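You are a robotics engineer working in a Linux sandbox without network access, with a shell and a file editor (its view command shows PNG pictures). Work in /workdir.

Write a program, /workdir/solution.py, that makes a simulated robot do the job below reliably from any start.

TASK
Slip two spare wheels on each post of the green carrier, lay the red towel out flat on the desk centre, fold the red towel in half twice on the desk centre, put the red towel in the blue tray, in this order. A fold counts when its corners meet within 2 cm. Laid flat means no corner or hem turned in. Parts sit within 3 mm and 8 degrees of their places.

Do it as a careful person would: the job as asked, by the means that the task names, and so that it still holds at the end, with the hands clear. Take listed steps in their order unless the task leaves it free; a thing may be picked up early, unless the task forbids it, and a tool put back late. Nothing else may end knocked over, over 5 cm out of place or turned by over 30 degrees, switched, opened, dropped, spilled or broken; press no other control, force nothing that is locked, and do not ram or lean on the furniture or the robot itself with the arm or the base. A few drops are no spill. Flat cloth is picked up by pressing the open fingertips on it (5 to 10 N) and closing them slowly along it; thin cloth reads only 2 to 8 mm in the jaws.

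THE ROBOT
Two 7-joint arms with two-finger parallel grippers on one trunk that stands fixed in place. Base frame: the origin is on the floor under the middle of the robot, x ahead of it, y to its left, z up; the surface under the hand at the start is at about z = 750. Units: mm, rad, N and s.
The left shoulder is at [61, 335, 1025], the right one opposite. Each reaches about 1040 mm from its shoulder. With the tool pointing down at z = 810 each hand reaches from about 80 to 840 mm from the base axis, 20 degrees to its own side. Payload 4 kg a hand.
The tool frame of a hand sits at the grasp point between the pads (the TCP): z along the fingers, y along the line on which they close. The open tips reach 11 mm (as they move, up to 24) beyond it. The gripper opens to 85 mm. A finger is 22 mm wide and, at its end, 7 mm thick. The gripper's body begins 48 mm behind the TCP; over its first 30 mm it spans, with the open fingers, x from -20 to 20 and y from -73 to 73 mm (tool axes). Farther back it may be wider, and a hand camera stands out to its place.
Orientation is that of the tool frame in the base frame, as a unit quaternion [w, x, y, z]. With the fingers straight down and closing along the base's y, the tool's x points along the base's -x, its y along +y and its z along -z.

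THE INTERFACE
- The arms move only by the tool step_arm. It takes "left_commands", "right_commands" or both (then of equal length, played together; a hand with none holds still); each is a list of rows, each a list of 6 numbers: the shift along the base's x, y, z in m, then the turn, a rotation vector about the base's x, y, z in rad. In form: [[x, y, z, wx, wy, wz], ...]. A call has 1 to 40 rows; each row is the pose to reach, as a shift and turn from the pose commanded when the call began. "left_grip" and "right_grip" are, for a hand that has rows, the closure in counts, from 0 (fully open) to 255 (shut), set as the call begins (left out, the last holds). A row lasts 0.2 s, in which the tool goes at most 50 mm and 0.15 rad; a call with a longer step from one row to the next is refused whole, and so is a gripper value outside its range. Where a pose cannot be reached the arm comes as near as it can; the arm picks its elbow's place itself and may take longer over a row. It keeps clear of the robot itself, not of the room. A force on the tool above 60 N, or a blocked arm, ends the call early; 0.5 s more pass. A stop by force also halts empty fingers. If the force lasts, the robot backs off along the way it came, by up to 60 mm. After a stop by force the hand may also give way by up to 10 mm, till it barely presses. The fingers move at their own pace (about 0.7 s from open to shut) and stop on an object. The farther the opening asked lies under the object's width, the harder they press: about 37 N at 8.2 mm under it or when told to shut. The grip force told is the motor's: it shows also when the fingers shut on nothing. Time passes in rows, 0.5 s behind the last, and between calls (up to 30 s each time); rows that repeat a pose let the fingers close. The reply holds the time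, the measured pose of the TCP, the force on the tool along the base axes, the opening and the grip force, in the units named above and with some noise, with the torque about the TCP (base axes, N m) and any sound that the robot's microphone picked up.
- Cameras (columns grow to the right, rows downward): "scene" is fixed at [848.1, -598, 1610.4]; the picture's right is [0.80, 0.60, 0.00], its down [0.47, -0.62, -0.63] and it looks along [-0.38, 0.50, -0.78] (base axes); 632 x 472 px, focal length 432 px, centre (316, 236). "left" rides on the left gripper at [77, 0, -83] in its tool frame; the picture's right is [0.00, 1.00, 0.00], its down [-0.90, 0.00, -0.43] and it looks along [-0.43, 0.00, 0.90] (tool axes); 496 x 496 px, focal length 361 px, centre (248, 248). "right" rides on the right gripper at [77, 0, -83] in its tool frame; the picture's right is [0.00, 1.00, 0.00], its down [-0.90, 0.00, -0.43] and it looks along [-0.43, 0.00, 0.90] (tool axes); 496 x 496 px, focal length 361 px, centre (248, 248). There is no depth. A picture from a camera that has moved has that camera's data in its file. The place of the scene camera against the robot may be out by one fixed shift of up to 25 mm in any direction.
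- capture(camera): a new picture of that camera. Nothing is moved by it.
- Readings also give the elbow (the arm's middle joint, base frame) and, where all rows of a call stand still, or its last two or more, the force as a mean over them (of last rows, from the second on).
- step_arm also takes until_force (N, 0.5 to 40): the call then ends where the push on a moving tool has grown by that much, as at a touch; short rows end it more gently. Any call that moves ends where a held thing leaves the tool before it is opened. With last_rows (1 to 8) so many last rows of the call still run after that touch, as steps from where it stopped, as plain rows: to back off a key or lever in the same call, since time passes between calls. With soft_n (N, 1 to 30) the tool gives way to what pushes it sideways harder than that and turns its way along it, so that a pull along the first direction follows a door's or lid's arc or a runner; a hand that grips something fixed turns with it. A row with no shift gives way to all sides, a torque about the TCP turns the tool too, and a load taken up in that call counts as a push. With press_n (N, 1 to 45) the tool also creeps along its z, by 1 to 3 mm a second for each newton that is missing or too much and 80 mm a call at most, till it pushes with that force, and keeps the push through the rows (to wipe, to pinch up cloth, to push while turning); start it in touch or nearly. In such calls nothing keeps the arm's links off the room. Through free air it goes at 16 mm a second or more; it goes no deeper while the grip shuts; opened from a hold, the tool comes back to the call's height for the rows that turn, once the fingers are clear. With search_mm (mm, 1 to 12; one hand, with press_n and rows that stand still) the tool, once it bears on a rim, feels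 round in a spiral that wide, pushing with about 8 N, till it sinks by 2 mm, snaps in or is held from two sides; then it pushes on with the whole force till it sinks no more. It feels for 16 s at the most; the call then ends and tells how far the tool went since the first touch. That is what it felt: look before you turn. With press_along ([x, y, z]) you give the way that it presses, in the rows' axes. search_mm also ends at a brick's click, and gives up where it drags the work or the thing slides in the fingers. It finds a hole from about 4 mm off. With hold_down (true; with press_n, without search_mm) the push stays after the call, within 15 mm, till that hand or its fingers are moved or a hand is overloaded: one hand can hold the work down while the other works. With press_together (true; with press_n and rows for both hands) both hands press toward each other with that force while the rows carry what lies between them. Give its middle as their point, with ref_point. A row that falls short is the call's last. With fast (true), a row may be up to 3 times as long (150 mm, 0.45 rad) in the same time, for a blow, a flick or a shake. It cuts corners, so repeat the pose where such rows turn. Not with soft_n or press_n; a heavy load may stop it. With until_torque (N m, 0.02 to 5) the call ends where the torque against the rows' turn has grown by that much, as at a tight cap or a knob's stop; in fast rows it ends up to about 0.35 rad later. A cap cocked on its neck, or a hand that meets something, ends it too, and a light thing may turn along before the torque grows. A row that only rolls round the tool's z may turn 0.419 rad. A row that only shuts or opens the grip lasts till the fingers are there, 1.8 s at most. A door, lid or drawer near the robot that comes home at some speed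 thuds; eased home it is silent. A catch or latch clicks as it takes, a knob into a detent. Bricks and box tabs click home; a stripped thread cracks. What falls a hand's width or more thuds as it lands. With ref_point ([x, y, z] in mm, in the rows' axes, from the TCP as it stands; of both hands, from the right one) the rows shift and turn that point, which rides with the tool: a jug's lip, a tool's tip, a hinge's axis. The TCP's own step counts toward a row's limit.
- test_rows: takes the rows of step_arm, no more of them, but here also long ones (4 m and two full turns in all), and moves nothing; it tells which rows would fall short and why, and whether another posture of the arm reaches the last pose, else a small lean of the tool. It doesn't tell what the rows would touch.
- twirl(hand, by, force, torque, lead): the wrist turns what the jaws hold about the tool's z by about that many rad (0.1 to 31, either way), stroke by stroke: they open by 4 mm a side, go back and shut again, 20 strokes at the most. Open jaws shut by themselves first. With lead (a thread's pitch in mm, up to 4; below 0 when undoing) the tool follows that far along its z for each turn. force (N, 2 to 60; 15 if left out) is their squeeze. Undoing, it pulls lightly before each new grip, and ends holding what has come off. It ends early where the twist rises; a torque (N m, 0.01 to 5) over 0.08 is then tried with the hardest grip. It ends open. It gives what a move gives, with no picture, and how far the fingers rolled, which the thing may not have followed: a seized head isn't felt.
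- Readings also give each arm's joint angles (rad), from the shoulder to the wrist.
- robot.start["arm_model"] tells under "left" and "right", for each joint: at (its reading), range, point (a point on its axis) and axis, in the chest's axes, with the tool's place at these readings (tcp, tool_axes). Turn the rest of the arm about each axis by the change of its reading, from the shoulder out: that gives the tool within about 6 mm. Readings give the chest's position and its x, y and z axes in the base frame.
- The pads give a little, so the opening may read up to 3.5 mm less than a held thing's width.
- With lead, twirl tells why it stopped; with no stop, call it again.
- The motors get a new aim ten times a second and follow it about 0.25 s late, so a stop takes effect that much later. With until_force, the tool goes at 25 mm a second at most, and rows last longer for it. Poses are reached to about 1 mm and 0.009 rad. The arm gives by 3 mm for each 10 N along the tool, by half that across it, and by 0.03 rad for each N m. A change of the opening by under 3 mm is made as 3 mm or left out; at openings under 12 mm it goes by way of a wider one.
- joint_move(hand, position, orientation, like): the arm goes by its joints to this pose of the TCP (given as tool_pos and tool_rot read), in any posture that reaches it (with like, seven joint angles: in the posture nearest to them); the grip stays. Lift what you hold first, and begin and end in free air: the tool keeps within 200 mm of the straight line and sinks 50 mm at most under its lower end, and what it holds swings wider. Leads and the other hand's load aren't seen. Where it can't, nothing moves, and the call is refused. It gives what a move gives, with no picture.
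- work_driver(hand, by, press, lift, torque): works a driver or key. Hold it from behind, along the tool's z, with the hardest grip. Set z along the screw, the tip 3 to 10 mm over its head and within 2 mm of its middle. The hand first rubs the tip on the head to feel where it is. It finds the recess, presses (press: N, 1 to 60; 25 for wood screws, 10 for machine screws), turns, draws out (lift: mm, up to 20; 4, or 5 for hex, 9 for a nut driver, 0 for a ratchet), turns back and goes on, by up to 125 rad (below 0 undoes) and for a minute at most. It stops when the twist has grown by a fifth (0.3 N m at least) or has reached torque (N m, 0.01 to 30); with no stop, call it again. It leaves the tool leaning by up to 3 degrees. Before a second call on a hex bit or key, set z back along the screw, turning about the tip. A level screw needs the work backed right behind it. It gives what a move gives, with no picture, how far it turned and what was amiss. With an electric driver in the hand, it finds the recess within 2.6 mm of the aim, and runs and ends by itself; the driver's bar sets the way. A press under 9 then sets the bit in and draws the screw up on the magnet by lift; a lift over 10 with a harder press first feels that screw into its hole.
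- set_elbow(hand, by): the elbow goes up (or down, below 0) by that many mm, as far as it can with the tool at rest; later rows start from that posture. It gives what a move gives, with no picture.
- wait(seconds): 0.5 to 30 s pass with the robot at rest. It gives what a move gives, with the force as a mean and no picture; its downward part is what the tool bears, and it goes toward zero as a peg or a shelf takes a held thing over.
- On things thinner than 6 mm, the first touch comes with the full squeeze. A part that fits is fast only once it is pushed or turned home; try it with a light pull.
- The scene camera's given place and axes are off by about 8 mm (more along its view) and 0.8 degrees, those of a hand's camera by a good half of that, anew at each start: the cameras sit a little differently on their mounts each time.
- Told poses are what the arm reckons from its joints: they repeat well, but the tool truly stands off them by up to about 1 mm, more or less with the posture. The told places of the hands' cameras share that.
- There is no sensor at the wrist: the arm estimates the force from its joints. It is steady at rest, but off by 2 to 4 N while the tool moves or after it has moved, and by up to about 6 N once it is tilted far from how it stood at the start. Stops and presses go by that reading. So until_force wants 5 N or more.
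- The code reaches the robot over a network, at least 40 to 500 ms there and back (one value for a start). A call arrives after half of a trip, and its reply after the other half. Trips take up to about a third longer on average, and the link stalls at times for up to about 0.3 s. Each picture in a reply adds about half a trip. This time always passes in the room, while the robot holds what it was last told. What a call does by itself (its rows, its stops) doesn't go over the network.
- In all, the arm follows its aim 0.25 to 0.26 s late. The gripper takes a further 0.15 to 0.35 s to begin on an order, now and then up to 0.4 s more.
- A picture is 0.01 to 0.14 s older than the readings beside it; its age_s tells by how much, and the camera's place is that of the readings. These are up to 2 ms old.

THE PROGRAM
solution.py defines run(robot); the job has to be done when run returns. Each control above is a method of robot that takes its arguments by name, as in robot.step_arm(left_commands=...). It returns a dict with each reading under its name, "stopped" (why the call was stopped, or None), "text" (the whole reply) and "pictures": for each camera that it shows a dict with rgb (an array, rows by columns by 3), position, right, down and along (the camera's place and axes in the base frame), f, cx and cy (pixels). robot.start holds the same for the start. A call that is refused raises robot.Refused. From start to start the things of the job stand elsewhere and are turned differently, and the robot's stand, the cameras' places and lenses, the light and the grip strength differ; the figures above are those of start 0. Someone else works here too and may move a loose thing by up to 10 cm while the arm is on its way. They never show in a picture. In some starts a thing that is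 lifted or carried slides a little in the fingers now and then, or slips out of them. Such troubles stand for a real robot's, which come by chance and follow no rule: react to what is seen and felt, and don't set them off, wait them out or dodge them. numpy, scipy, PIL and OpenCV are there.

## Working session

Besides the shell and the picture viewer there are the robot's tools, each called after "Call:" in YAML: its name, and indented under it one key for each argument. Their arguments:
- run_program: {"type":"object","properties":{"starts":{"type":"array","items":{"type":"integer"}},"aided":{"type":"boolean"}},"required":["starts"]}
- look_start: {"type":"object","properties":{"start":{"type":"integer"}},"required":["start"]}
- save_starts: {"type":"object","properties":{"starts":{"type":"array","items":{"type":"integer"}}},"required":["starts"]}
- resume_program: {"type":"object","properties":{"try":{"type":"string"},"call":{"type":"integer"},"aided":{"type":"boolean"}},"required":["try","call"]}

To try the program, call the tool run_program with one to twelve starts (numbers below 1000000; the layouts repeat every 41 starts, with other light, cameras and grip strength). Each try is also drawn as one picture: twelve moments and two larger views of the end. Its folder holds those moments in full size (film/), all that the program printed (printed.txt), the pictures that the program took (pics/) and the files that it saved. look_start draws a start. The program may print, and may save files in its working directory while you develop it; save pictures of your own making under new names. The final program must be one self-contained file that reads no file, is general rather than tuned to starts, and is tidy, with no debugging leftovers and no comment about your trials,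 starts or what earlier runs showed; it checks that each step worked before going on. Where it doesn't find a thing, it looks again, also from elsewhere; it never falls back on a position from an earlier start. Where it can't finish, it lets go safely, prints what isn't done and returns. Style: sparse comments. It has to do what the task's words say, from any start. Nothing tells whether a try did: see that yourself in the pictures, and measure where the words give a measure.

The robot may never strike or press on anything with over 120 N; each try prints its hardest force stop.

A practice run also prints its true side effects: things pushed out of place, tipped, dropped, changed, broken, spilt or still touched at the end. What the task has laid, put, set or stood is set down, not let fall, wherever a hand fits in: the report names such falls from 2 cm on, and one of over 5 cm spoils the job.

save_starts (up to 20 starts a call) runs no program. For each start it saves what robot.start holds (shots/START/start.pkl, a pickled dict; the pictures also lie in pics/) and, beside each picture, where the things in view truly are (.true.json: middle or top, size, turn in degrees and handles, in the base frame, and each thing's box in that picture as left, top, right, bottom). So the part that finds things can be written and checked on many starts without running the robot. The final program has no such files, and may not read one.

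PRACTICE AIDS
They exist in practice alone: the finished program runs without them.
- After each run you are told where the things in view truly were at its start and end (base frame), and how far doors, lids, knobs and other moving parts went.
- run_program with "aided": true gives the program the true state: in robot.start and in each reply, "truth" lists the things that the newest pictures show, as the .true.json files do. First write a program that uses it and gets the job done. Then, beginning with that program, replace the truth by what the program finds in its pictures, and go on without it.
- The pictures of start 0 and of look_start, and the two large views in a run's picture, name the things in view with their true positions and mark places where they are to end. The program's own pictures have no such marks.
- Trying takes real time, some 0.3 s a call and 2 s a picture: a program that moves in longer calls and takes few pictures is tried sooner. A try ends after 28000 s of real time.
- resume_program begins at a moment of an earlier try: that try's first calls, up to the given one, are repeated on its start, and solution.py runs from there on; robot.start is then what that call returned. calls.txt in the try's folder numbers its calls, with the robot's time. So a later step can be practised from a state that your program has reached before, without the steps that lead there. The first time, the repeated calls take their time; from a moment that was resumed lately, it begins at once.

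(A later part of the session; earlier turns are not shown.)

View /tmp/a.png

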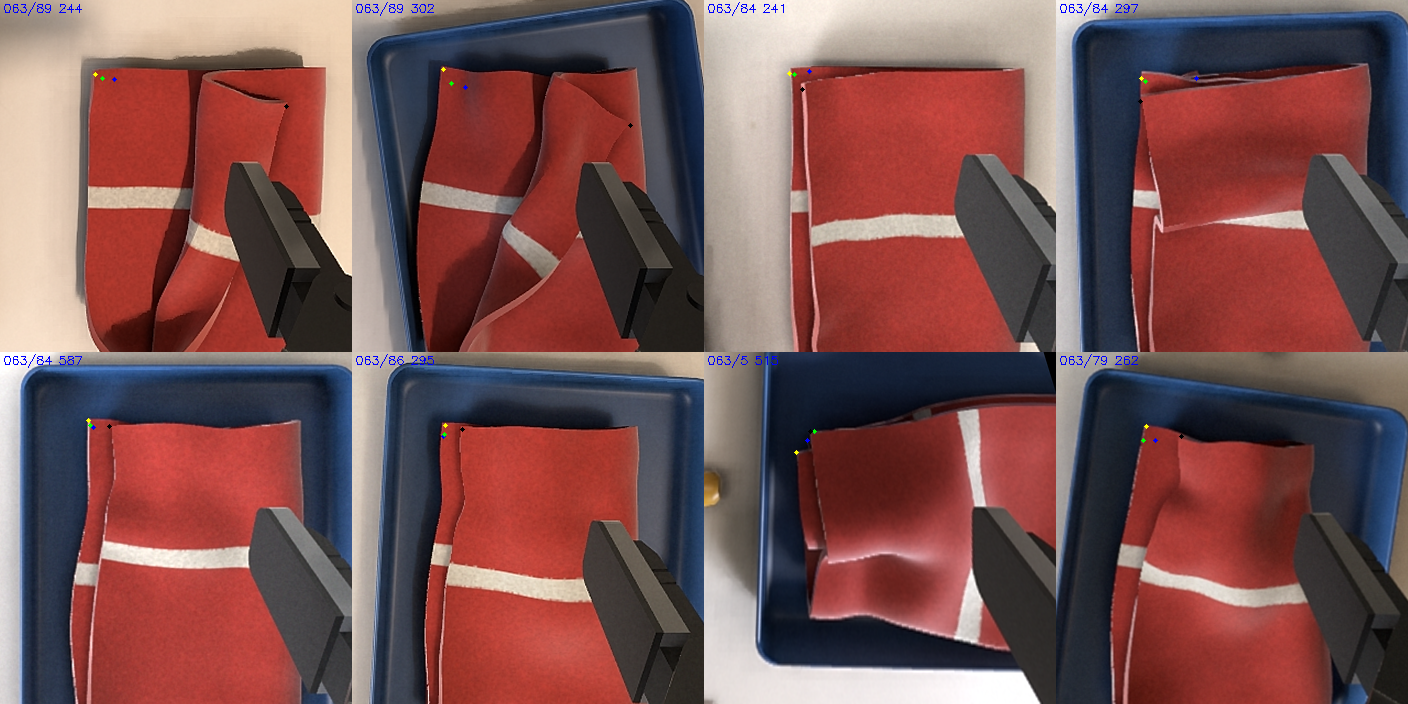

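```bash
cd /workdir; ls; wc -l src/*; cat b.sh; cat src/00_head.py src/05_log.py src/90_run.py; cat dev/r_cycle.py
```

```text
b.sh
dev
pics
runs
shots
solution.py
src
start0
v
v.sh
   65 src/00_head.py
   27 src/05_log.py
  126 src/10_view.py
  226 src/20_parts.py
  202 src/30_cloth.py
  208 src/40_rig.py
  211 src/50_wheels.py
  486 src/60_towel.py
   26 src/90_run.py
 1577 total
#!/bin/bash
cat src/[0-8]*.py dev/$1.py > solution.py; python -m pyflakes solution.py 2>/dev/null; python -c "import ast;ast.parse(open('solution.py').read())"
"""Mounts four wheels on the carrier, then flattens the towel, folds it twice and puts it in the tray."""
import itertools
from collections import namedtuple
from functools import partial

import cv2
import numpy as np
from scipy import ndimage
from scipy.optimize import least_squares
from scipy.spatial.transform import Rotation as Rot

HANDS = ('left', 'right')
SHOULDER = {'left': np.array([61., 335., 1025.]), 'right': np.array([61., -335., 1025.])}
UP = np.array([0., 0., 1.])
DESK = 750.
LENS_AT, LENS_ALONG = np.array([77., 0., -83.]), np.array([-.43, 0., .903])


class GiveUp(Exception):
    """A step could not be finished."""


def unit(v):
    v = np.asarray(v, float)
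    return v / np.maximum(np.linalg.norm(v, axis=-1, keepdims=True), 1e-9)


def norm(v):
    return np.linalg.norm(v, axis=-1)


def at(xy, z):
    xy = np.asarray(xy, float)[..., :2]
    return np.concatenate([xy, np.broadcast_to(z, xy.shape[:-1])[..., None]], -1)


def cross2(a, b):
    return a[..., 0] * b[..., 1] - a[..., 1] * b[..., 0]


def left_of(v):
    return np.stack([-v[..., 1], v[..., 0]], -1)


def heading(v):
    return float(np.degrees(np.arctan2(v[1], v[0])))


def toward(degrees):
    return np.stack([np.cos(np.radians(degrees)), np.sin(np.radians(degrees))], -1)


def between(a, b):
    return float(np.degrees(np.arccos(np.clip(unit(a) @ unit(b), -1, 1))))


def swing(a, b):
    """The shortest rotation that takes direction a to direction b."""
    return Rot.from_rotvec(unit(np.cross(a, b)) * np.radians(between(a, b)))


def tip_length(opening):
    return np.interp(opening, [0, 20, 45, 65, 85], [24, 23.5, 21, 17, 11])


np.set_printoptions(precision=2, suppress=True, linewidth=200)


def LOG(*a):
    import re
    with open('log.txt', 'a') as f:
        print(re.sub(r'(\.\d\d)\d+', r'\1', ' '.join(str(x) for x in a).replace('array', '').replace('np.float64', '')), file=f)


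def LOGPIC(rig, view, t, marks=()):
    im = t.plan.warp(view, view.rgb, 753).copy()
    P = lambda p: tuple(np.round(t.plan.cells(p)).astype(int))
    if t.found:
        cv2.polylines(im, [np.round(t.plan.cells(t.outline)).astype(np.int32)], True, (0, 160, 255), 1)
        for k in t.tips():
            cv2.circle(im, P(k.point), int(2 + 10 * k.score), (0, 200, 0), 1)
    for th in rig.state.get('truth', []):
        if th['name'] == 'red towel':
            for c in th['own_corners']:
                cv2.circle(im, P(np.array(c)), 3, (0, 0, 255), -1)
    for hand, (p, r) in dict(marks).items():
        y = r.apply([0, 18, 0])
        cv2.line(im, P(p - y), P(p + y), (255, 255, 0) if hand == 'left' else (0, 0, 0), 3)
        cv2.line(im, P(p), P(p + r.apply([40, 0, 0])), (255, 255, 0) if hand == 'left' else (0, 0, 0), 1)
    c = np.round(t.plan.cells(t.middle)) if t.found else (420, 420)
    im = cv2.getRectSubPix(im, (540, 540), (float(c[0]), float(c[1])))
    cv2.imwrite('plan_%05d.jpg' % (10 * rig.state['clock']), np.ascontiguousarray(im.transpose(1, 0, 2)[::-1, ::-1, ::-1]))


# ---------------------------------------------------------------- the job

def withdraw(rig):
    """Set down any cloth that is still held, open the hands and take them clear."""
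    holding = [hand for hand in HANDS if 1.2 < rig.opening(hand) < 30]
    if holding:
        rig.move({hand: (at(rig.place(hand), DESK + 45), rig.turn(hand)) for hand in holding}, pace=5, until_force=8)
        rig.stay(holding, grip=40)
    rig.move({hand: (at(rig.place(hand), max(rig.place(hand)[2], DESK + 200)), rig.turn(hand)) for hand in HANDS}, pace=25)
    rig.travel({hand: parking(hand) for hand in HANDS}, grip=85)


def run(robot):
    rig, left = Rig(robot), ['wheels on the posts', 'towel laid flat, folded twice and put in the tray']
    try:
        rig.repose('left', *parking('left'))
        mounting = Mounting(rig)
        mounting.run()
        left.pop(0)
        Laundry(rig, mounting.carrier).run()
        left.pop(0)
    except (GiveUp, robot.Refused) as reason:
        print(f"Not done: {'; '.join(left)} ({reason})")
    withdraw(rig)
P = dict(aim=30.5, skew=5.5, shift=10.5, fore=8, over=46.5, back=50, slack=10, cross=False, a=27, b=58, cslack=2, cshift=12.5, caim=28)


def run(robot):
    rig = Rig(robot)
    rig.repose('left', *parking('left'))
    m = Mounting(rig)
    choose = Laundry.choose

    def capped(self, towel):
        if rig.state['clock'] > 520:
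            raise GiveUp('time')
        return choose(self, towel)

    def look(self, shape):
        towel = self.see(shape)
        LOGPIC(rig, self.view, towel)
        LOG({HALVED: 'first_fold', STRIP: 'first_fold', QUARTERED: 'second_fold', STOWED: 'stow'}[shape], True, in_order(towel.corners(), self.desk.away).ravel(), *[f(in_order(towel.corners(), self.desk.away)) for f in (lambda c: norm(c[1] - c[0]), lambda c: norm(c[:, 0] - c[:, 1]))])
        LOG('verdict', 'has' if towel.has(shape) else 'NOT')
        return towel, self.corner_gap(towel, shape)

    Laundry.choose = capped
    try:
        m.locate()
        m.see_carrier()
        self = Laundry(rig, m.carrier)
        self.survey()
        while rig.state['clock'] < 430:
            self.plan_folds()
            if not self.first_fold(self.spread()):
                LOG('first_fold', False)
                continue
            towel, gap = look(self, STRIP if self.crosswise else HALVED)
            if gap > 45:
                continue
            if not self.second_fold(towel):
                LOG('second_fold', False)
                continue
            towel, gap = look(self, QUARTERED)
            if gap > 35:
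                continue
            if not self.stow(towel):
                LOG('stow', False)
                continue
            towel, gap = look(self, STOWED)
            self.in_tray(towel)
    except GiveUp as e:
        print('Not done:', e)
    print('END', rig.state['clock'])
```

```bash
cd /workdir; cat src/60_towel.py
```

```text
# ---------------------------------------------------------------- handling the towel

PINCH_OPENING = 36.
LEAST_REACH = 330.
PRESS = {'press_n': 7, 'press_along': [0, 0, -1]}
SMOOTH = {**PRESS, 'press_n': 5}
Grip = namedtuple('Grip', 'point turn side cost')


def touching(point, turn, opening, height=0.):
    """The tool's place when its lowest fingertip is this high over a point of the desk."""
    x, y, z = np.moveaxis(turn.as_matrix(), -1, 0)
    return at(point, DESK + height + 11 * abs(x[..., 2]) + (opening / 2 + 7) * abs(y[..., 2])) - z * tip_length(opening)


def leaning(direction, degrees):
    """The turn that makes fingers which point down lean toward a direction."""
    return Rot.from_rotvec(-np.radians(degrees) * at(left_of(direction), 0))


def nearest_hand(point):
    return min(HANDS, key=lambda hand: norm(point - SHOULDER[hand][:2]))


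def wrapped(degrees):
    return (degrees + 180) % 360 - 180


def least_tilt(hand, side, points, least=0):
    """The least tilt toward a side with which a hand reaches these points of the desk."""
    return next((t for t in range(least, 56, 2) if stretch(hand, at(points, DESK + 25), pointing(side, t)).max() < FAR - 15), 56)


def in_order(corners, along):
    """Four corners as [[near left, near right], [far left, far right]], seen along a direction."""
    pairs = corners[np.argsort(corners @ along)].reshape(2, 2, 2)
    return np.array([pair[np.argsort(-pair @ left_of(along))] for pair in pairs])


class Desk:
    """The desk's free lane: u runs from the front edge away from the robot, v to the left of the lane's middle."""

    def __init__(self, edge, away, carrier, heap):
        self.origin, self.away, self.leftward, self.heading = edge, away, left_of(away), heading(away)
        self.carrier, self.heap, self.tray = carrier, heap, None

    def put_tray(self, middle, along):
        self.tray = middle, along * np.sign(along @ self.away)
        right, left = self.uv(self.carrier.corners())[:, 1].max(), self.uv(self.tray_rim())[:, 1].min()
        centre = np.median([right + 240, left - 215, self.uv(self.heap)[1] - 10])
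        self.origin = self.spot(0, np.clip(centre, right + 190, left - 180) if left - right > 370 else (left + right) / 2)[:2]

    def spot(self, u, v=0., z=DESK):
        return at(self.origin + u * self.away + v * self.leftward, z)

    def uv(self, points):
        return (np.asarray(points)[..., :2] - self.origin) @ np.array([self.away, self.leftward]).T

    def limit(self, hand, v):
        """How far up the lane a leaning hand reaches."""
        shoulder = self.uv(SHOULDER[hand])
        return shoulder[0] + np.sqrt(max(935 ** 2 - (v - shoulder[1]) ** 2, 0))

    def tray_rim(self):
        middle, along = self.tray
        corners = middle + np.array([[1, 1], [-1, 1], [-1, -1], [1, -1], [1, 1]]) * (TRAY / 2 + 2) @ [along, left_of(along)]
        return at(np.concatenate([np.linspace(a, b, 32) for a, b in zip(corners, corners[1:])]), DESK + 30)

    def obstacles(self):
        stacks = [Wheel(self.carrier.on_post(post, h), UP).circle(TYRE)[::4] for post in (0, 1) for h in (10, 35, 60)]
        return np.concatenate([self.tray_rim(), self.tray_rim() - 18 * UP, self.carrier.corners(), *stacks])


class Laundry:
    def __init__(self, rig, carrier):
        self.rig, self.carrier = rig, carrier
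        self.desk = self.middle = self.view = self.bearer = self.crosswise = self.covered = None
        self.missed, self.tried = [], []

    def overhead(self, target, distance, side=None, hand='right'):
        pose = viewpoint(hand, at(target, DESK), distance, bearing(hand, target) if side is None else side, 25, 8 * (distance > 300))
        self.rig.travel({**{other: parking(other) for other in HANDS}, hand: pose}, grip=85, hold=2)
        self.rig.unwind()
        self.view = self.rig.look(hand)
        return self.view

    def survey(self):
        """Find the towel and the desk's front edge."""
        away, views = unit(self.carrier.top[:2]), []
        self.middle, whole = self.carrier.top[:2] + 300 * left_of(away) - 80 * away, False
        for back, aside in ((90, 0), (0, 60), (150, -60), (50, 200), (0, -160), (200, 100), (-120, 0)):
            away = unit(self.middle)
            views.append(self.overhead(self.middle - back * away + aside * left_of(away), 540, heading(away)))
            towel = Towel(views[-1], self.middle)
            if towel.found and not whole:
                self.middle, whole = towel.middle, towel.whole
            edge = whole and front_edge(views, np.array([self.middle, self.carrier.top[:2]]))
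            LOG('survey', edge, whole, self.middle)
            if edge:
                self.desk = Desk(*edge, self.carrier, self.middle)
                return
        raise GiveUp("the desk's edge was not found" if whole else 'the towel was not found')

    def find_tray(self):
        desk = self.desk
        guess = desk.tray[0] if desk.tray else desk.spot(140, desk.uv(desk.heap)[1] + 320)[:2]
        for ahead, aside in ((0, 0), (0, 110), (0, -110), (120, 0), (-100, 0), (0, 240)):
            tray = spot_tray(self.overhead(guess + ahead * desk.away + aside * desk.leftward, 540))
            if tray:
                desk.put_tray(*tray)
                LOG('tray', tray, 'desk', desk.heading, desk.spot(205))
                return
        raise GiveUp('the tray was not found')

    def see(self, shape):
        """The towel, seen whole from above."""
        for distance, back, aside in ((500, 0, 0), (540, 0, 0), (580, 40, 0), (580, 0, 150), (580, 0, -150), (580, 150, 0)):
            target = self.middle - back * self.desk.away + aside * self.desk.leftward
            view = self.overhead(target, distance, self.desk.heading, self.bearer if norm(target - self.desk.tray[0]) < 130 else 'right')
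            towel = Towel(view, self.middle, DESK + shape.height)
            if towel.found:
                self.middle = towel.middle
                if towel.whole:
                    return towel
        raise GiveUp('the towel could not be seen whole')

    def pinch(self, grips, opening=PINCH_OPENING, least=2.3, thick=0., inward=np.zeros(2)):
        """Press the open fingertips on the cloth and close them. At a thick edge the hand rolls, so that both tips bear."""
        def rolled(hand, width):
            return leaning(inward, np.degrees(np.arcsin(thick / (max(width, 13) + 7)))) * grips[hand][1]

        def poses(height):
            return {hand: (touching(grips[hand][0], rolled(hand, opening), opening, height), rolled(hand, opening)) for hand in grips}

        rig = self.rig
        rig.travel({**{hand: parking(hand) for hand in HANDS}, **poses(110)}, grip=opening)
        rig.move(poses(30), pace=25, hold=1)
        if any(norm(rig.place(hand) - place) > 14 for hand, (place, _) in poses(30).items()):
            LOG('verdict: not reached', {hand: rig.place(hand) - place for hand, (place, _) in poses(30).items()})
            self.missed += [grips[hand][0] for hand in grips]
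            self.let_go(grips)
            return False
        rig.move(poses(6), pace=5, hold=1, until_force=10)
        rig.stay(grips, hold=5, **PRESS)
        for width in (*np.arange(opening - 10, 15, -10), 0):
            rig.move({hand: (rig.place(hand), rolled(hand, width)) for hand in grips}, hold=2, grip=width, **PRESS)
        LOG('pinch', {hand: (grips[hand][0], self.tips(hand), rig.opening(hand)) for hand in grips})
        rig.shift({hand: 26 * UP for hand in grips}, pace=13)
        LOG('pinched', {hand: rig.opening(hand) for hand in grips})
        held = self.holding(grips, least)
        if len(held) < len(grips):
            self.missed += [grips[hand][0] for hand in grips if hand not in held]
            rig.shift({hand: -18 * UP for hand in grips}, pace=10)
            self.let_go(grips)
        return len(held) == len(grips)

    def holding(self, hands, least=1.2):
        return [hand for hand in hands if least < self.rig.opening(hand) < 30]

    def tips(self, hand):
        return self.rig.place(hand) + self.rig.turn(hand).apply(24 * UP)

    def carry(self, ways, pace):
        """Lead the fingertips through lists of (point, turn). Returns whether all hands still hold the cloth."""
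        poses = {hand: [reaching(hand, *step) for step in way] for hand, way in ways.items()}
        LOG('room', self.rig.room(poses))
        for _ in range(3):
            if not self.rig.follow(poses, pace=pace):
                break
            hand = next(iter(poses))
            done = np.argmin([norm(self.rig.place(hand) - place) for place, _ in poses[hand]])
            poses = {hand: way[done:] for hand, way in poses.items()}
        return len(self.holding(ways)) == len(ways)

    def let_go(self, hands, opening=40, away=np.zeros(2)):
        self.rig.stay(hands, grip=opening)
        self.carry({hand: [(self.tips(hand) + at(away, z), self.rig.turn(hand)) for z in (45, 100)] for hand in hands}, 25)

    def corner_grips(self, hand, tip, first):
        """The best ways to take a tip; first tells whether the hem follows it counter-clockwise."""
        desk, sign = self.desk, OUTWARD[hand]
        swings, tilts, deeper = (a.ravel() for a in np.meshgrid(np.arange(-90, 136, 15), np.arange(-20, 61, 10), (0, 12, 30)))
        sides = heading(tip.inward) + 15 * np.round((bearing(hand, tip.point) + sign * swings - heading(tip.inward)) / 15)
        turns = Rot.from_euler('ZYX', np.stack([sides, -tilts, 180 + 0 * tilts], 1), degrees=True)
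        facing, misses = toward(sides) @ tip.inward, sum(norm(tip.point - p) < 45 for p in self.missed)
        points = tip.point + tip.inward * (16 + 13 * abs(facing) + deeper + 6 * misses)[:, None]
        points += toward(sides) * (np.clip(tilts / 15, -1, 1) * np.where(tilts * facing > 0, 9, 4))[:, None]
        places = touching(points, turns, PINCH_OPENING)
        reach = stretch(hand, places, turns)
        room = (norm(balls(places, turns)[:, :, None] - desk.obstacles()) - HAND_BALLS[:, 3:]).min((1, 2))
        final = sign * wrapped(sides - heading(tip.inward) + (45 if first else -45) - sign * 90)
        eased = np.clip(final, *((75, 100) if first == (hand == 'left') else (-10, 100)))
        outer = desk.uv(points)[:, 0] - 20 * abs(toward(sides + 90) @ desk.away)
        cost = (abs(tilts) / 80 + deeper / 40 + abs(final - eased) / 70 + 2.5 * np.maximum(abs(facing) - .75, 0) + 9 * (room < 4)
                + np.maximum(12 - room, 0) / 16 + np.maximum(np.maximum(reach - FAR + 8, NEAR - reach), 0) / 8 + np.maximum(-outer, 0) / 10)
        return [Grip(points[i], turns[i], desk.heading + sign * eased[i], cost[i]) for i in np.argsort(cost)[:40]]

    def repeats(self, grips):
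        """How often the towel has been taken at about these places before."""
        return sum(len(points) == len(grips) and all(norm(points - grip.point).min() < 60 for grip in grips.values()) for points in self.tried)

    def choose(self, towel):
        """Grips for both hands at the ends of a short hem, or else for one hand at a corner."""
        tips, options = sorted(towel.tips(), key=lambda tip: -tip.score)[:7], []
        worth = {tip.index: tip.score - .15 * sum(norm(tip.point - p) < 45 for p in self.missed) ** 2 for tip in tips}
        ways = {(hand, tip.index, first): self.corner_grips(hand, tip, first) for hand in HANDS for tip in tips for first in (True, False)}
        for (a, b), (first, second) in itertools.product(itertools.permutations(tips, 2), (HANDS, HANDS[::-1])):
            hem, grips = towel.hem_score(a, b), {first: ways[first, a.index, True], second: ways[second, b.index, False]}
            if hem > .05 and norm(a.point - b.point) > 110:
                left, right = (np.array([balls(touching(g.point, g.turn, PINCH_OPENING), g.turn) for g in grips[hand]]) for hand in HANDS)
                cost = np.add.outer(*([g.cost for g in grips[hand]] for hand in HANDS)) + np.maximum(20 - gap(left[:, None], right), 0) / 6
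                i, j = np.unravel_index(cost.argmin(), cost.shape)
                best = {'left': grips['left'][i], 'right': grips['right'][j]}
                crossed = max(between(best['left'].point - best['right'].point, toward(90)) - 90, 0)
                options.append((worth[a.index] + worth[b.index] + hem - .5 * cost.min() - crossed / 20, best))
        for tip, hand in itertools.product(tips, HANDS):
            grip = min(ways[hand, tip.index, True][0], ways[hand, tip.index, False][0], key=lambda g: g.cost)
            options.append((worth[tip.index] + .3 - grip.cost - 9 * (self.desk.limit(hand, 0) < LEAST_REACH), {hand: grip}))
        options = [(score - .35 * self.repeats(grips) ** 2, grips) for score, grips in options if score > -2]
        if not options:
            raise GiveUp('no corner of the towel can be taken')
        grips = max(options, key=lambda o: o[0])[1]
        self.tried.append(np.array([grip.point for grip in grips.values()]))
        LOG('choose', [round(o[0], 2) for o in sorted(options, key=lambda o: -o[0])[:4]], {h: (g.point, g.turn.as_euler('ZYX', degrees=True)[:2], g.side, g.cost) for h, g in grips.items()})
        return grips

    def upright(self, hand, side):
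        return leaning(self.desk.leftward, -7 * OUTWARD[hand]) * pointing(side)

    def hang(self, grips):
        """Lift the towel clear of the desk and pull the held hem taut. Returns the hands' distance."""
        rig, desk = self.rig, self.desk
        start = {hand: self.tips(hand)[:2] for hand in grips}
        middle, line = np.mean(list(start.values()), 0), start['left'] - start['right'] if len(grips) > 1 else np.zeros(2)
        span, ways = np.clip(norm(line), 185, 200) * (len(grips) > 1), {hand: [] for hand in grips}
        for part, z in ((.1, 880), (.4, 990), (.7, 1080), (1, 1150)):
            half = toward(heading(line) + part * wrapped(desk.heading + 90 - heading(line))) * (norm(line) + part * (span - norm(line))) / 2
            for hand, grip in grips.items():
                a, b = (lean_and_side(hand, rig.place(hand), turn) for turn in (rig.turn(hand), self.upright(hand, grip.side)))
                point = middle + part * (desk.spot(70)[:2] - middle) + OUTWARD[hand] * half
                ways[hand].append((at(point, z), turn_of(a + part * (b - a))))
        if not self.carry(ways, 30) or len(grips) < 2:
            return span
        rig.stay(grips, hold=1)
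        rig.shift({hand: at(desk.leftward * OUTWARD[hand] * (300 - span) / 2, 0) for hand in HANDS}, pace=2.5, until_force=5)
        LOG('taut', norm(self.tips('left') - self.tips('right')), [(rig.opening(h), rig.state[h + '_ft_force']) for h in HANDS])
        return norm(self.tips('left') - self.tips('right')) - 5

    def shake_out(self, grips):
        """Hang the towel and lay it down again. A hand that has a fold instead of a corner lets go first."""
        rig, span = self.rig, self.hang(grips)
        thin, thick = sorted(HANDS, key=rig.opening)
        if len(self.holding(grips)) == 2 and len(self.tried) > 2 and span < 205 and rig.opening(thin) < 5.2 < 6.5 < rig.opening(thick):
            rig.stay([thick], grip=40)
            rig.move({thick: parking(thick)})
            grips, span = {thin: grips[thin]}, 0
            LOG('verdict: fold let go')
        if len(grips) == 1:
            grips = {hand: grip._replace(side=self.desk.heading + OUTWARD[hand] * (0, 45, 90)[len(self.tried) % 3]) for hand, grip in grips.items()}
            self.tried.append(self.desk.spot(385)[None, :2])
        self.lay(grips, span)

    def lay(self, grips, span):
        """Draw the hanging towel onto the desk; over the front edge if both hands hold it."""
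        def draw(hands, pace, steps, limit=400.):
            self.carry({hand: [(desk.spot(min(u, limit, 391 - 19 * abs(toward(grips[hand].side) @ desk.leftward)), OUTWARD[hand] * span / 2, z),
                                self.upright(hand, grips[hand].side)) for u, z in steps] for hand in hands}, pace)

        desk, steps = self.desk, ((30, 1130), (130, 990), (280, 830), (300, 776))
        limits = {hand: desk.limit(hand, OUTWARD[hand] * span / 2) for hand in grips}
        short = [hand for hand in grips if limits[hand] < LEAST_REACH]
        if len(self.holding(grips)) == 2:
            draw(grips, 45, ((-35, 1150), (-35, 900)))
            steps = ((20, 788), (90, 770), (330, 762)) if short else ((40, 800), (240, 776))
        draw(grips, 25, steps, min(limits.values()))
        LOG('laid', [self.rig.opening(h) for h in grips], limits)
        if self.holding(short):
            self.slide_up(*sorted(HANDS, key=lambda hand: hand not in short))
        else:
            draw([hand for hand in grips if hand not in short], 25, [(400, 761)])
            self.let_go(grips)
        self.middle, self.missed = desk.spot(205)[:2], []

    def slide_up(self, holder, hand):
        """While the hand that reaches no farther keeps its corner, press on the hem's middle; then slide the towel up the lane."""
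        rig, desk, turn = self.rig, self.desk, pointing(self.desk.heading)
        u = desk.uv(self.tips(holder))[0]
        self.let_go([hand])
        view = rig.look_from(hand, (touching(desk.spot(u - 20, -20), turn, 76, 110), turn), grip=76)
        towel = Towel(view, desk.spot(u))
        hem = [a for a, b in desk.uv(towel.outline) if abs(b) < 10] if towel.found else []
        LOG('hem', u, max(hem, default=0))
        point = desk.spot(max(max(hem, default=u) - 25, 20))
        rig.move({hand: (touching(point, turn, 76, 25), turn)}, pace=25, hold=1)
        rig.move({hand: (touching(point, turn, 76, 4), turn)}, pace=5, until_force=10)
        rig.stay([hand], hold=4, hold_down=True, **PRESS)
        self.let_go([holder])
        rig.move({holder: parking(holder)})
        rig.shift({hand: desk.spot(376) - point}, pace=14, hold=1, **PRESS)
        self.let_go([hand], 76)

    def well_placed(self, towel):
        near, far = self.desk.uv(in_order(towel.corners(), self.desk.away))
        room = norm(towel.outline[:, None] - self.desk.obstacles()[:, :2]).min()
        LOG('placed', near.ravel(), far.ravel(), room)
        return (near[:, 0].min() > 7 and far[:, 0].max() < 440 and abs(near + far)[:, 1].max() < 440 and room > 6
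                and abs(heading((far - near).mean(0))) < 12 and norm(far - near).min() > 350)

    def spread(self):
        """Hang and lay the towel till it lies flat along the lane."""
        self.tried = []
        for _ in range(24):
            towel = self.see(FLAT)
            if towel.has(FLAT) and self.well_placed(towel):
                LOGPIC(self.rig, self.view, towel)
                return towel
            grips = self.choose(towel)
            LOGPIC(self.rig, self.view, towel, {h: (at(g.point, 0), g.turn) for h, g in grips.items()})
            if self.pinch(grips):
                self.shake_out(grips)
        raise GiveUp('the towel does not lie flat')

    def corner_seen(self, view, guess, outward, level=DESK + 3):
        """The towel's outermost point near a guess."""
        towel = Towel(view, guess, level)
        close = towel.outline[norm(towel.outline - guess) < 45] if towel.found else []
        return close[(close @ outward).argmax()] if len(close) else guess

    def match_cameras(self, corner, outward, turn):
        """Correct the left camera on a corner that the right one has measured."""
        rig = self.rig
        rig.travel({'left': reaching('left', at(corner, DESK + 90), turn), 'right': parking('right')}, hold=2)
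        view = rig.look('left')
        miss, ray = at(corner - self.corner_seen(view, corner, outward), 0), unit(at(corner, DESK) - view.place)
        if norm(miss) < 18:
            rig.errors['left'][:3] += (miss - ray * (miss @ ray)) @ view.axes
        LOG('matched', miss, rig.errors['left'])

    def plan_folds(self):
        """Choose the hand that will carry the towel, and fold crosswise first where a hand falls short of the lane's end."""
        self.find_tray()
        self.bearer = nearest_hand(self.desk.tray[0])
        self.crosswise = min(self.desk.limit(hand, OUTWARD[hand] * HEM / 2) for hand in HANDS) < LEAST_REACH or P['cross']

    def frame(self, towel):
        """The corners near and far along the first fold's way, that way, and the second fold's way."""
        first, second = (self.desk.away, OUTWARD[self.bearer] * self.desk.leftward)[::-1 if self.crosswise else 1]
        near, far = in_order(towel.corners(), first)
        along = unit((far - near).mean(0))
        LOG('frame', along, left_of(along) * np.sign(left_of(along) @ second))
        return near, far, along, left_of(along) * np.sign(left_of(along) @ second)

    def first_fold(self, towel):
        """Take two corners, draw the towel within reach, and lay them on the other two."""
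        near, far, along, aside = self.frame(towel)
        outward, scale = np.outer([1, -1], left_of(along)), norm(far - near).mean() / SIDE
        hands = min(itertools.permutations(HANDS), key=lambda order: norm(near - [SHOULDER[hand][:2] for hand in order]).max())
        turns, points = [pointing(heading(way)) for way in outward], near + 14 * along - 16 * outward
        pull = np.clip(norm(far.mean(0)) - 700, 20, self.desk.uv(far)[:, 0].min() - 230)
        if self.crosswise:
            turns, pull = [pointing(heading(aside), least_tilt(hand, heading(aside), [near[k], far[k]])) for k, hand in enumerate(hands)], 50
        k = hands.index('left')
        self.match_cameras(self.corner_seen(self.view, near[k], outward[k] - along), outward[k] - along, turns[k])
        if not self.pinch(dict(zip(hands, zip(points, turns))), least=2.3 if self.crosswise else 3.3):
            return False
        start, far, span = points - pull * along, far - (pull + 18) * along, norm(points[0] - points[1]) - (P['cslack'] if self.crosswise else P['slack'])
        for stage in ((0, 36), (.225, 126), (.5, 150), (.7, 116)), ((.9, 55), (1, 0)):
            # The upper layer lies a little aside, since the second fold gives it the shorter way.
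            end = far.mean(0) + (P['cshift'] if self.crosswise else P['shift']) * aside + np.outer([.5, -.5], unit(far[0] - far[1])) * span
            end -= np.outer((P['caim'] if self.crosswise else P['aim']) - P['skew'] * outward @ aside, along)
            self.carry({hand: [(at(start[k] + part * (end[k] - start[k]), DESK + max(scale * z, 26)), leaning(-outward[k], 5) * turns[k])
                               for part, z in stage] for k, hand in enumerate(hands)}, 28)
            if stage[-1][0] < 1:
                LOG('fold1 guess', far.ravel())
                far = np.array([self.corner_seen(self.rig.look(hand), far[k], along + outward[k]) for k, hand in enumerate(hands)])
                along = -left_of(unit(far[0] - far[1]))
                LOG('fold1 seen', far.ravel())
        self.let_go(HANDS, 26)
        self.middle = far.mean(0) - scale * SIDE / 4 * along
        return True

    def second_fold(self, towel):
        """Take one end, with one hand behind the other if there is room, and lay it on the other end."""
        near, far, along, aside = self.frame(towel)
        (source, target), backward, side = np.argsort(far @ aside), unit(near - far), heading(along)
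        length = norm(far[0] - far[1])
        tilts = {hand: least_tilt(hand, side, np.array([far[source] - 96 * aside, far[target] - 30 * aside]) - 13 * along, 16) for hand in HANDS}
        outer, inner = sorted(HANDS, key=lambda hand: (tilts[hand], norm(self.middle - SHOULDER[hand][:2])))
        backs = {outer: P['back']} if self.crosswise else {outer: 13, inner: 158}
        turns = {outer: pointing(side, min(tilts[outer], 44)), inner: pointing(side, min(tilts[outer], 44) + 17)}
        starts = {hand: far[source] + back * backward[source] + 20 * aside for hand, back in backs.items()}
        if not self.pinch({hand: (starts[hand], turns[hand]) for hand in backs}, 56, 5.5, 6, aside):
            return False
        corner = far[target] - 8 * aside
        for stage in ((.1, 10), (.3, 44), (.5, 60), (.7, 50)), ((.85, 28), (.95, 10)), ((1, 0),), ((1, 0),):
            ends = {hand: corner + (back - P['fore']) * backward[target] - P['over'] * aside for hand, back in backs.items()}
            self.carry({hand: [(at(starts[hand] + part * (ends[hand] - starts[hand]), DESK + 36 + z * (length - 100) / 180),
                                leaning(aside, 16 * (1 - part)) * turns[hand]) for part, z in stage] for hand in backs}, 20)
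            LOG('fold2 guess', corner)
            corner = self.corner_seen(self.rig.look(outer), corner, along + aside, DESK + 11)
            LOG('fold2 seen', corner, {h: self.tips(h) for h in HANDS})
        self.let_go(backs, 34)
        self.covered = corner - 7 * aside
        self.middle = corner - length / 4 * aside - norm(far - near).mean() / 2 * along
        return True

    def stow(self, towel):
        """Take all layers beside the four corners, draw the towel into the tray with the rest trailing, and smooth the pinch out."""
        near, far, along, aside = self.frame(towel)
        self.find_tray()
        rig, hand, (tray, lengthwise) = self.rig, self.bearer, self.desk.tray
        ahead, outward = (aside, along) if self.crosswise else (along, aside)
        point = far[(far @ aside).argmax()] - P['a'] * ahead - P['b'] * outward + 6 * self.crosswise * (outward - ahead)
        if not self.pinch({hand: (point, pointing(heading(ahead), least_tilt(hand, heading(ahead), point[None])))}, 76, 14.5):
            return False
        spin, offset = heading(lengthwise) - heading(ahead), point - np.mean([near, far], (0, 1))
        offset, outward = (norm(way) * toward(heading(way) + spin) for way in (offset, outward))
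        goal = tray + offset - 10 * lengthwise
        turn = pointing(heading(lengthwise), least_tilt(hand, heading(lengthwise), np.array([goal - 26 * outward, goal])))
        for origin, pace, steps in ((point, 25, ((15, 60), (58, 116), (97, 250))), (goal, 25, ((160, 250),)),
                                    (goal, 15, ((160, 194), (136, 151), (78, 107), (39, 62), (8, 56), (0, 52)))):
            if not self.carry({hand: [(at(origin - back * unit(offset), DESK + z), turn) for back, z in steps]}, pace):
                self.let_go([hand], 76)
                self.middle = self.tips(hand)[:2]
                return False
        # Coming down from the side lays the hanging corners outward.
        rig.shift({hand: at(-26 * outward, -36)}, pace=6, until_force=8)
        rig.stay([hand], hold=4, **SMOOTH)
        LOG('pressed', self.tips(hand), rig.opening(hand))
        for width in range(28, 77, 12):
            rig.shift({hand: at(3 * outward + lengthwise, 0)}, hold=2, grip=width, **SMOOTH)
        self.let_go([hand], 76)
        self.middle = tray
        return True

    def corner_gap(self, towel, shape):
        """How far apart the corners lie that a fold has brought together, measured from close above."""
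        near, far, along, aside = self.frame(towel)
        ends = [(far[k], sign * aside) for k, sign in zip(np.argsort(-far @ aside), (1, -1))][:2 if shape in (HALVED, STRIP) else 1]
        gaps = []
        for corner, outward in ends:
            view = self.overhead(corner - 10 * along - 5 * outward, 270, heading(along), nearest_hand(corner))
            corners = layer_corners(view, corner, *((outward, along) if self.crosswise else (along, outward)), DESK + shape.height + 4)
            LOG('closeup', 'desk tray'.split()[shape is STOWED] if len(ends) == 1 else 'half', corner, corners is not None and (corners - corners[0]) @ np.array([along, aside]).T)
            if corners is None:
                return np.inf
            gaps.append(norm(corners[:, None] - corners).max())
            if shape is QUARTERED:
                gaps.append(norm(corners - self.covered).max() - 2)
        LOG('verdict gap', np.round(gaps))
        return max(gaps)

    def lies(self, shape, slack):
        """The towel, if it has this shape and its corners meet."""
        towel = self.see(shape)
        LOGPIC(self.rig, self.view, towel)
        LOG({HALVED: 'first_fold', STRIP: 'first_fold', QUARTERED: 'second_fold', STOWED: 'stow'}[shape], True, in_order(towel.corners(), self.desk.away).ravel(), *[f(in_order(towel.corners(), self.desk.away)) for f in (lambda c: norm(c[1] - c[0]), lambda c: norm(c[:, 0] - c[:, 1]))])
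        return towel if towel.has(shape) and self.corner_gap(towel, shape) <= slack else None

    def in_tray(self, towel):
        """Whether the towel lies within the tray's rim."""
        self.find_tray()
        middle, along = self.desk.tray
        LOG('verdict in tray', abs((towel.outline - middle) @ np.array([along, left_of(along)]).T).max(0).round())
        return np.all(abs((towel.outline - middle) @ np.array([along, left_of(along)]).T) < TRAY / 2)

    def attempt(self, slack):
        """Spread, fold and stow the towel. Returns the first step that did not come out well, or None."""
        self.plan_folds()
        for name, step, shape in (('first fold', self.first_fold, STRIP if self.crosswise else HALVED),
                                  ('second fold', self.second_fold, QUARTERED), ('stowing', self.stow, STOWED)):
            towel = self.spread() if step == self.first_fold else towel
            done = step(towel)
            LOG(step.__name__, False) if not done else None
            towel = done and self.lies(shape, 21 if step == self.first_fold else slack)
            if not towel:
                return name
        return None if self.in_tray(towel) else name

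    def run(self):
        self.survey()
        for slack in P['slacks']:
            failed = self.attempt(slack)
            if not failed:
                return
        raise GiveUp(f'the {failed} did not come out neatly')
```

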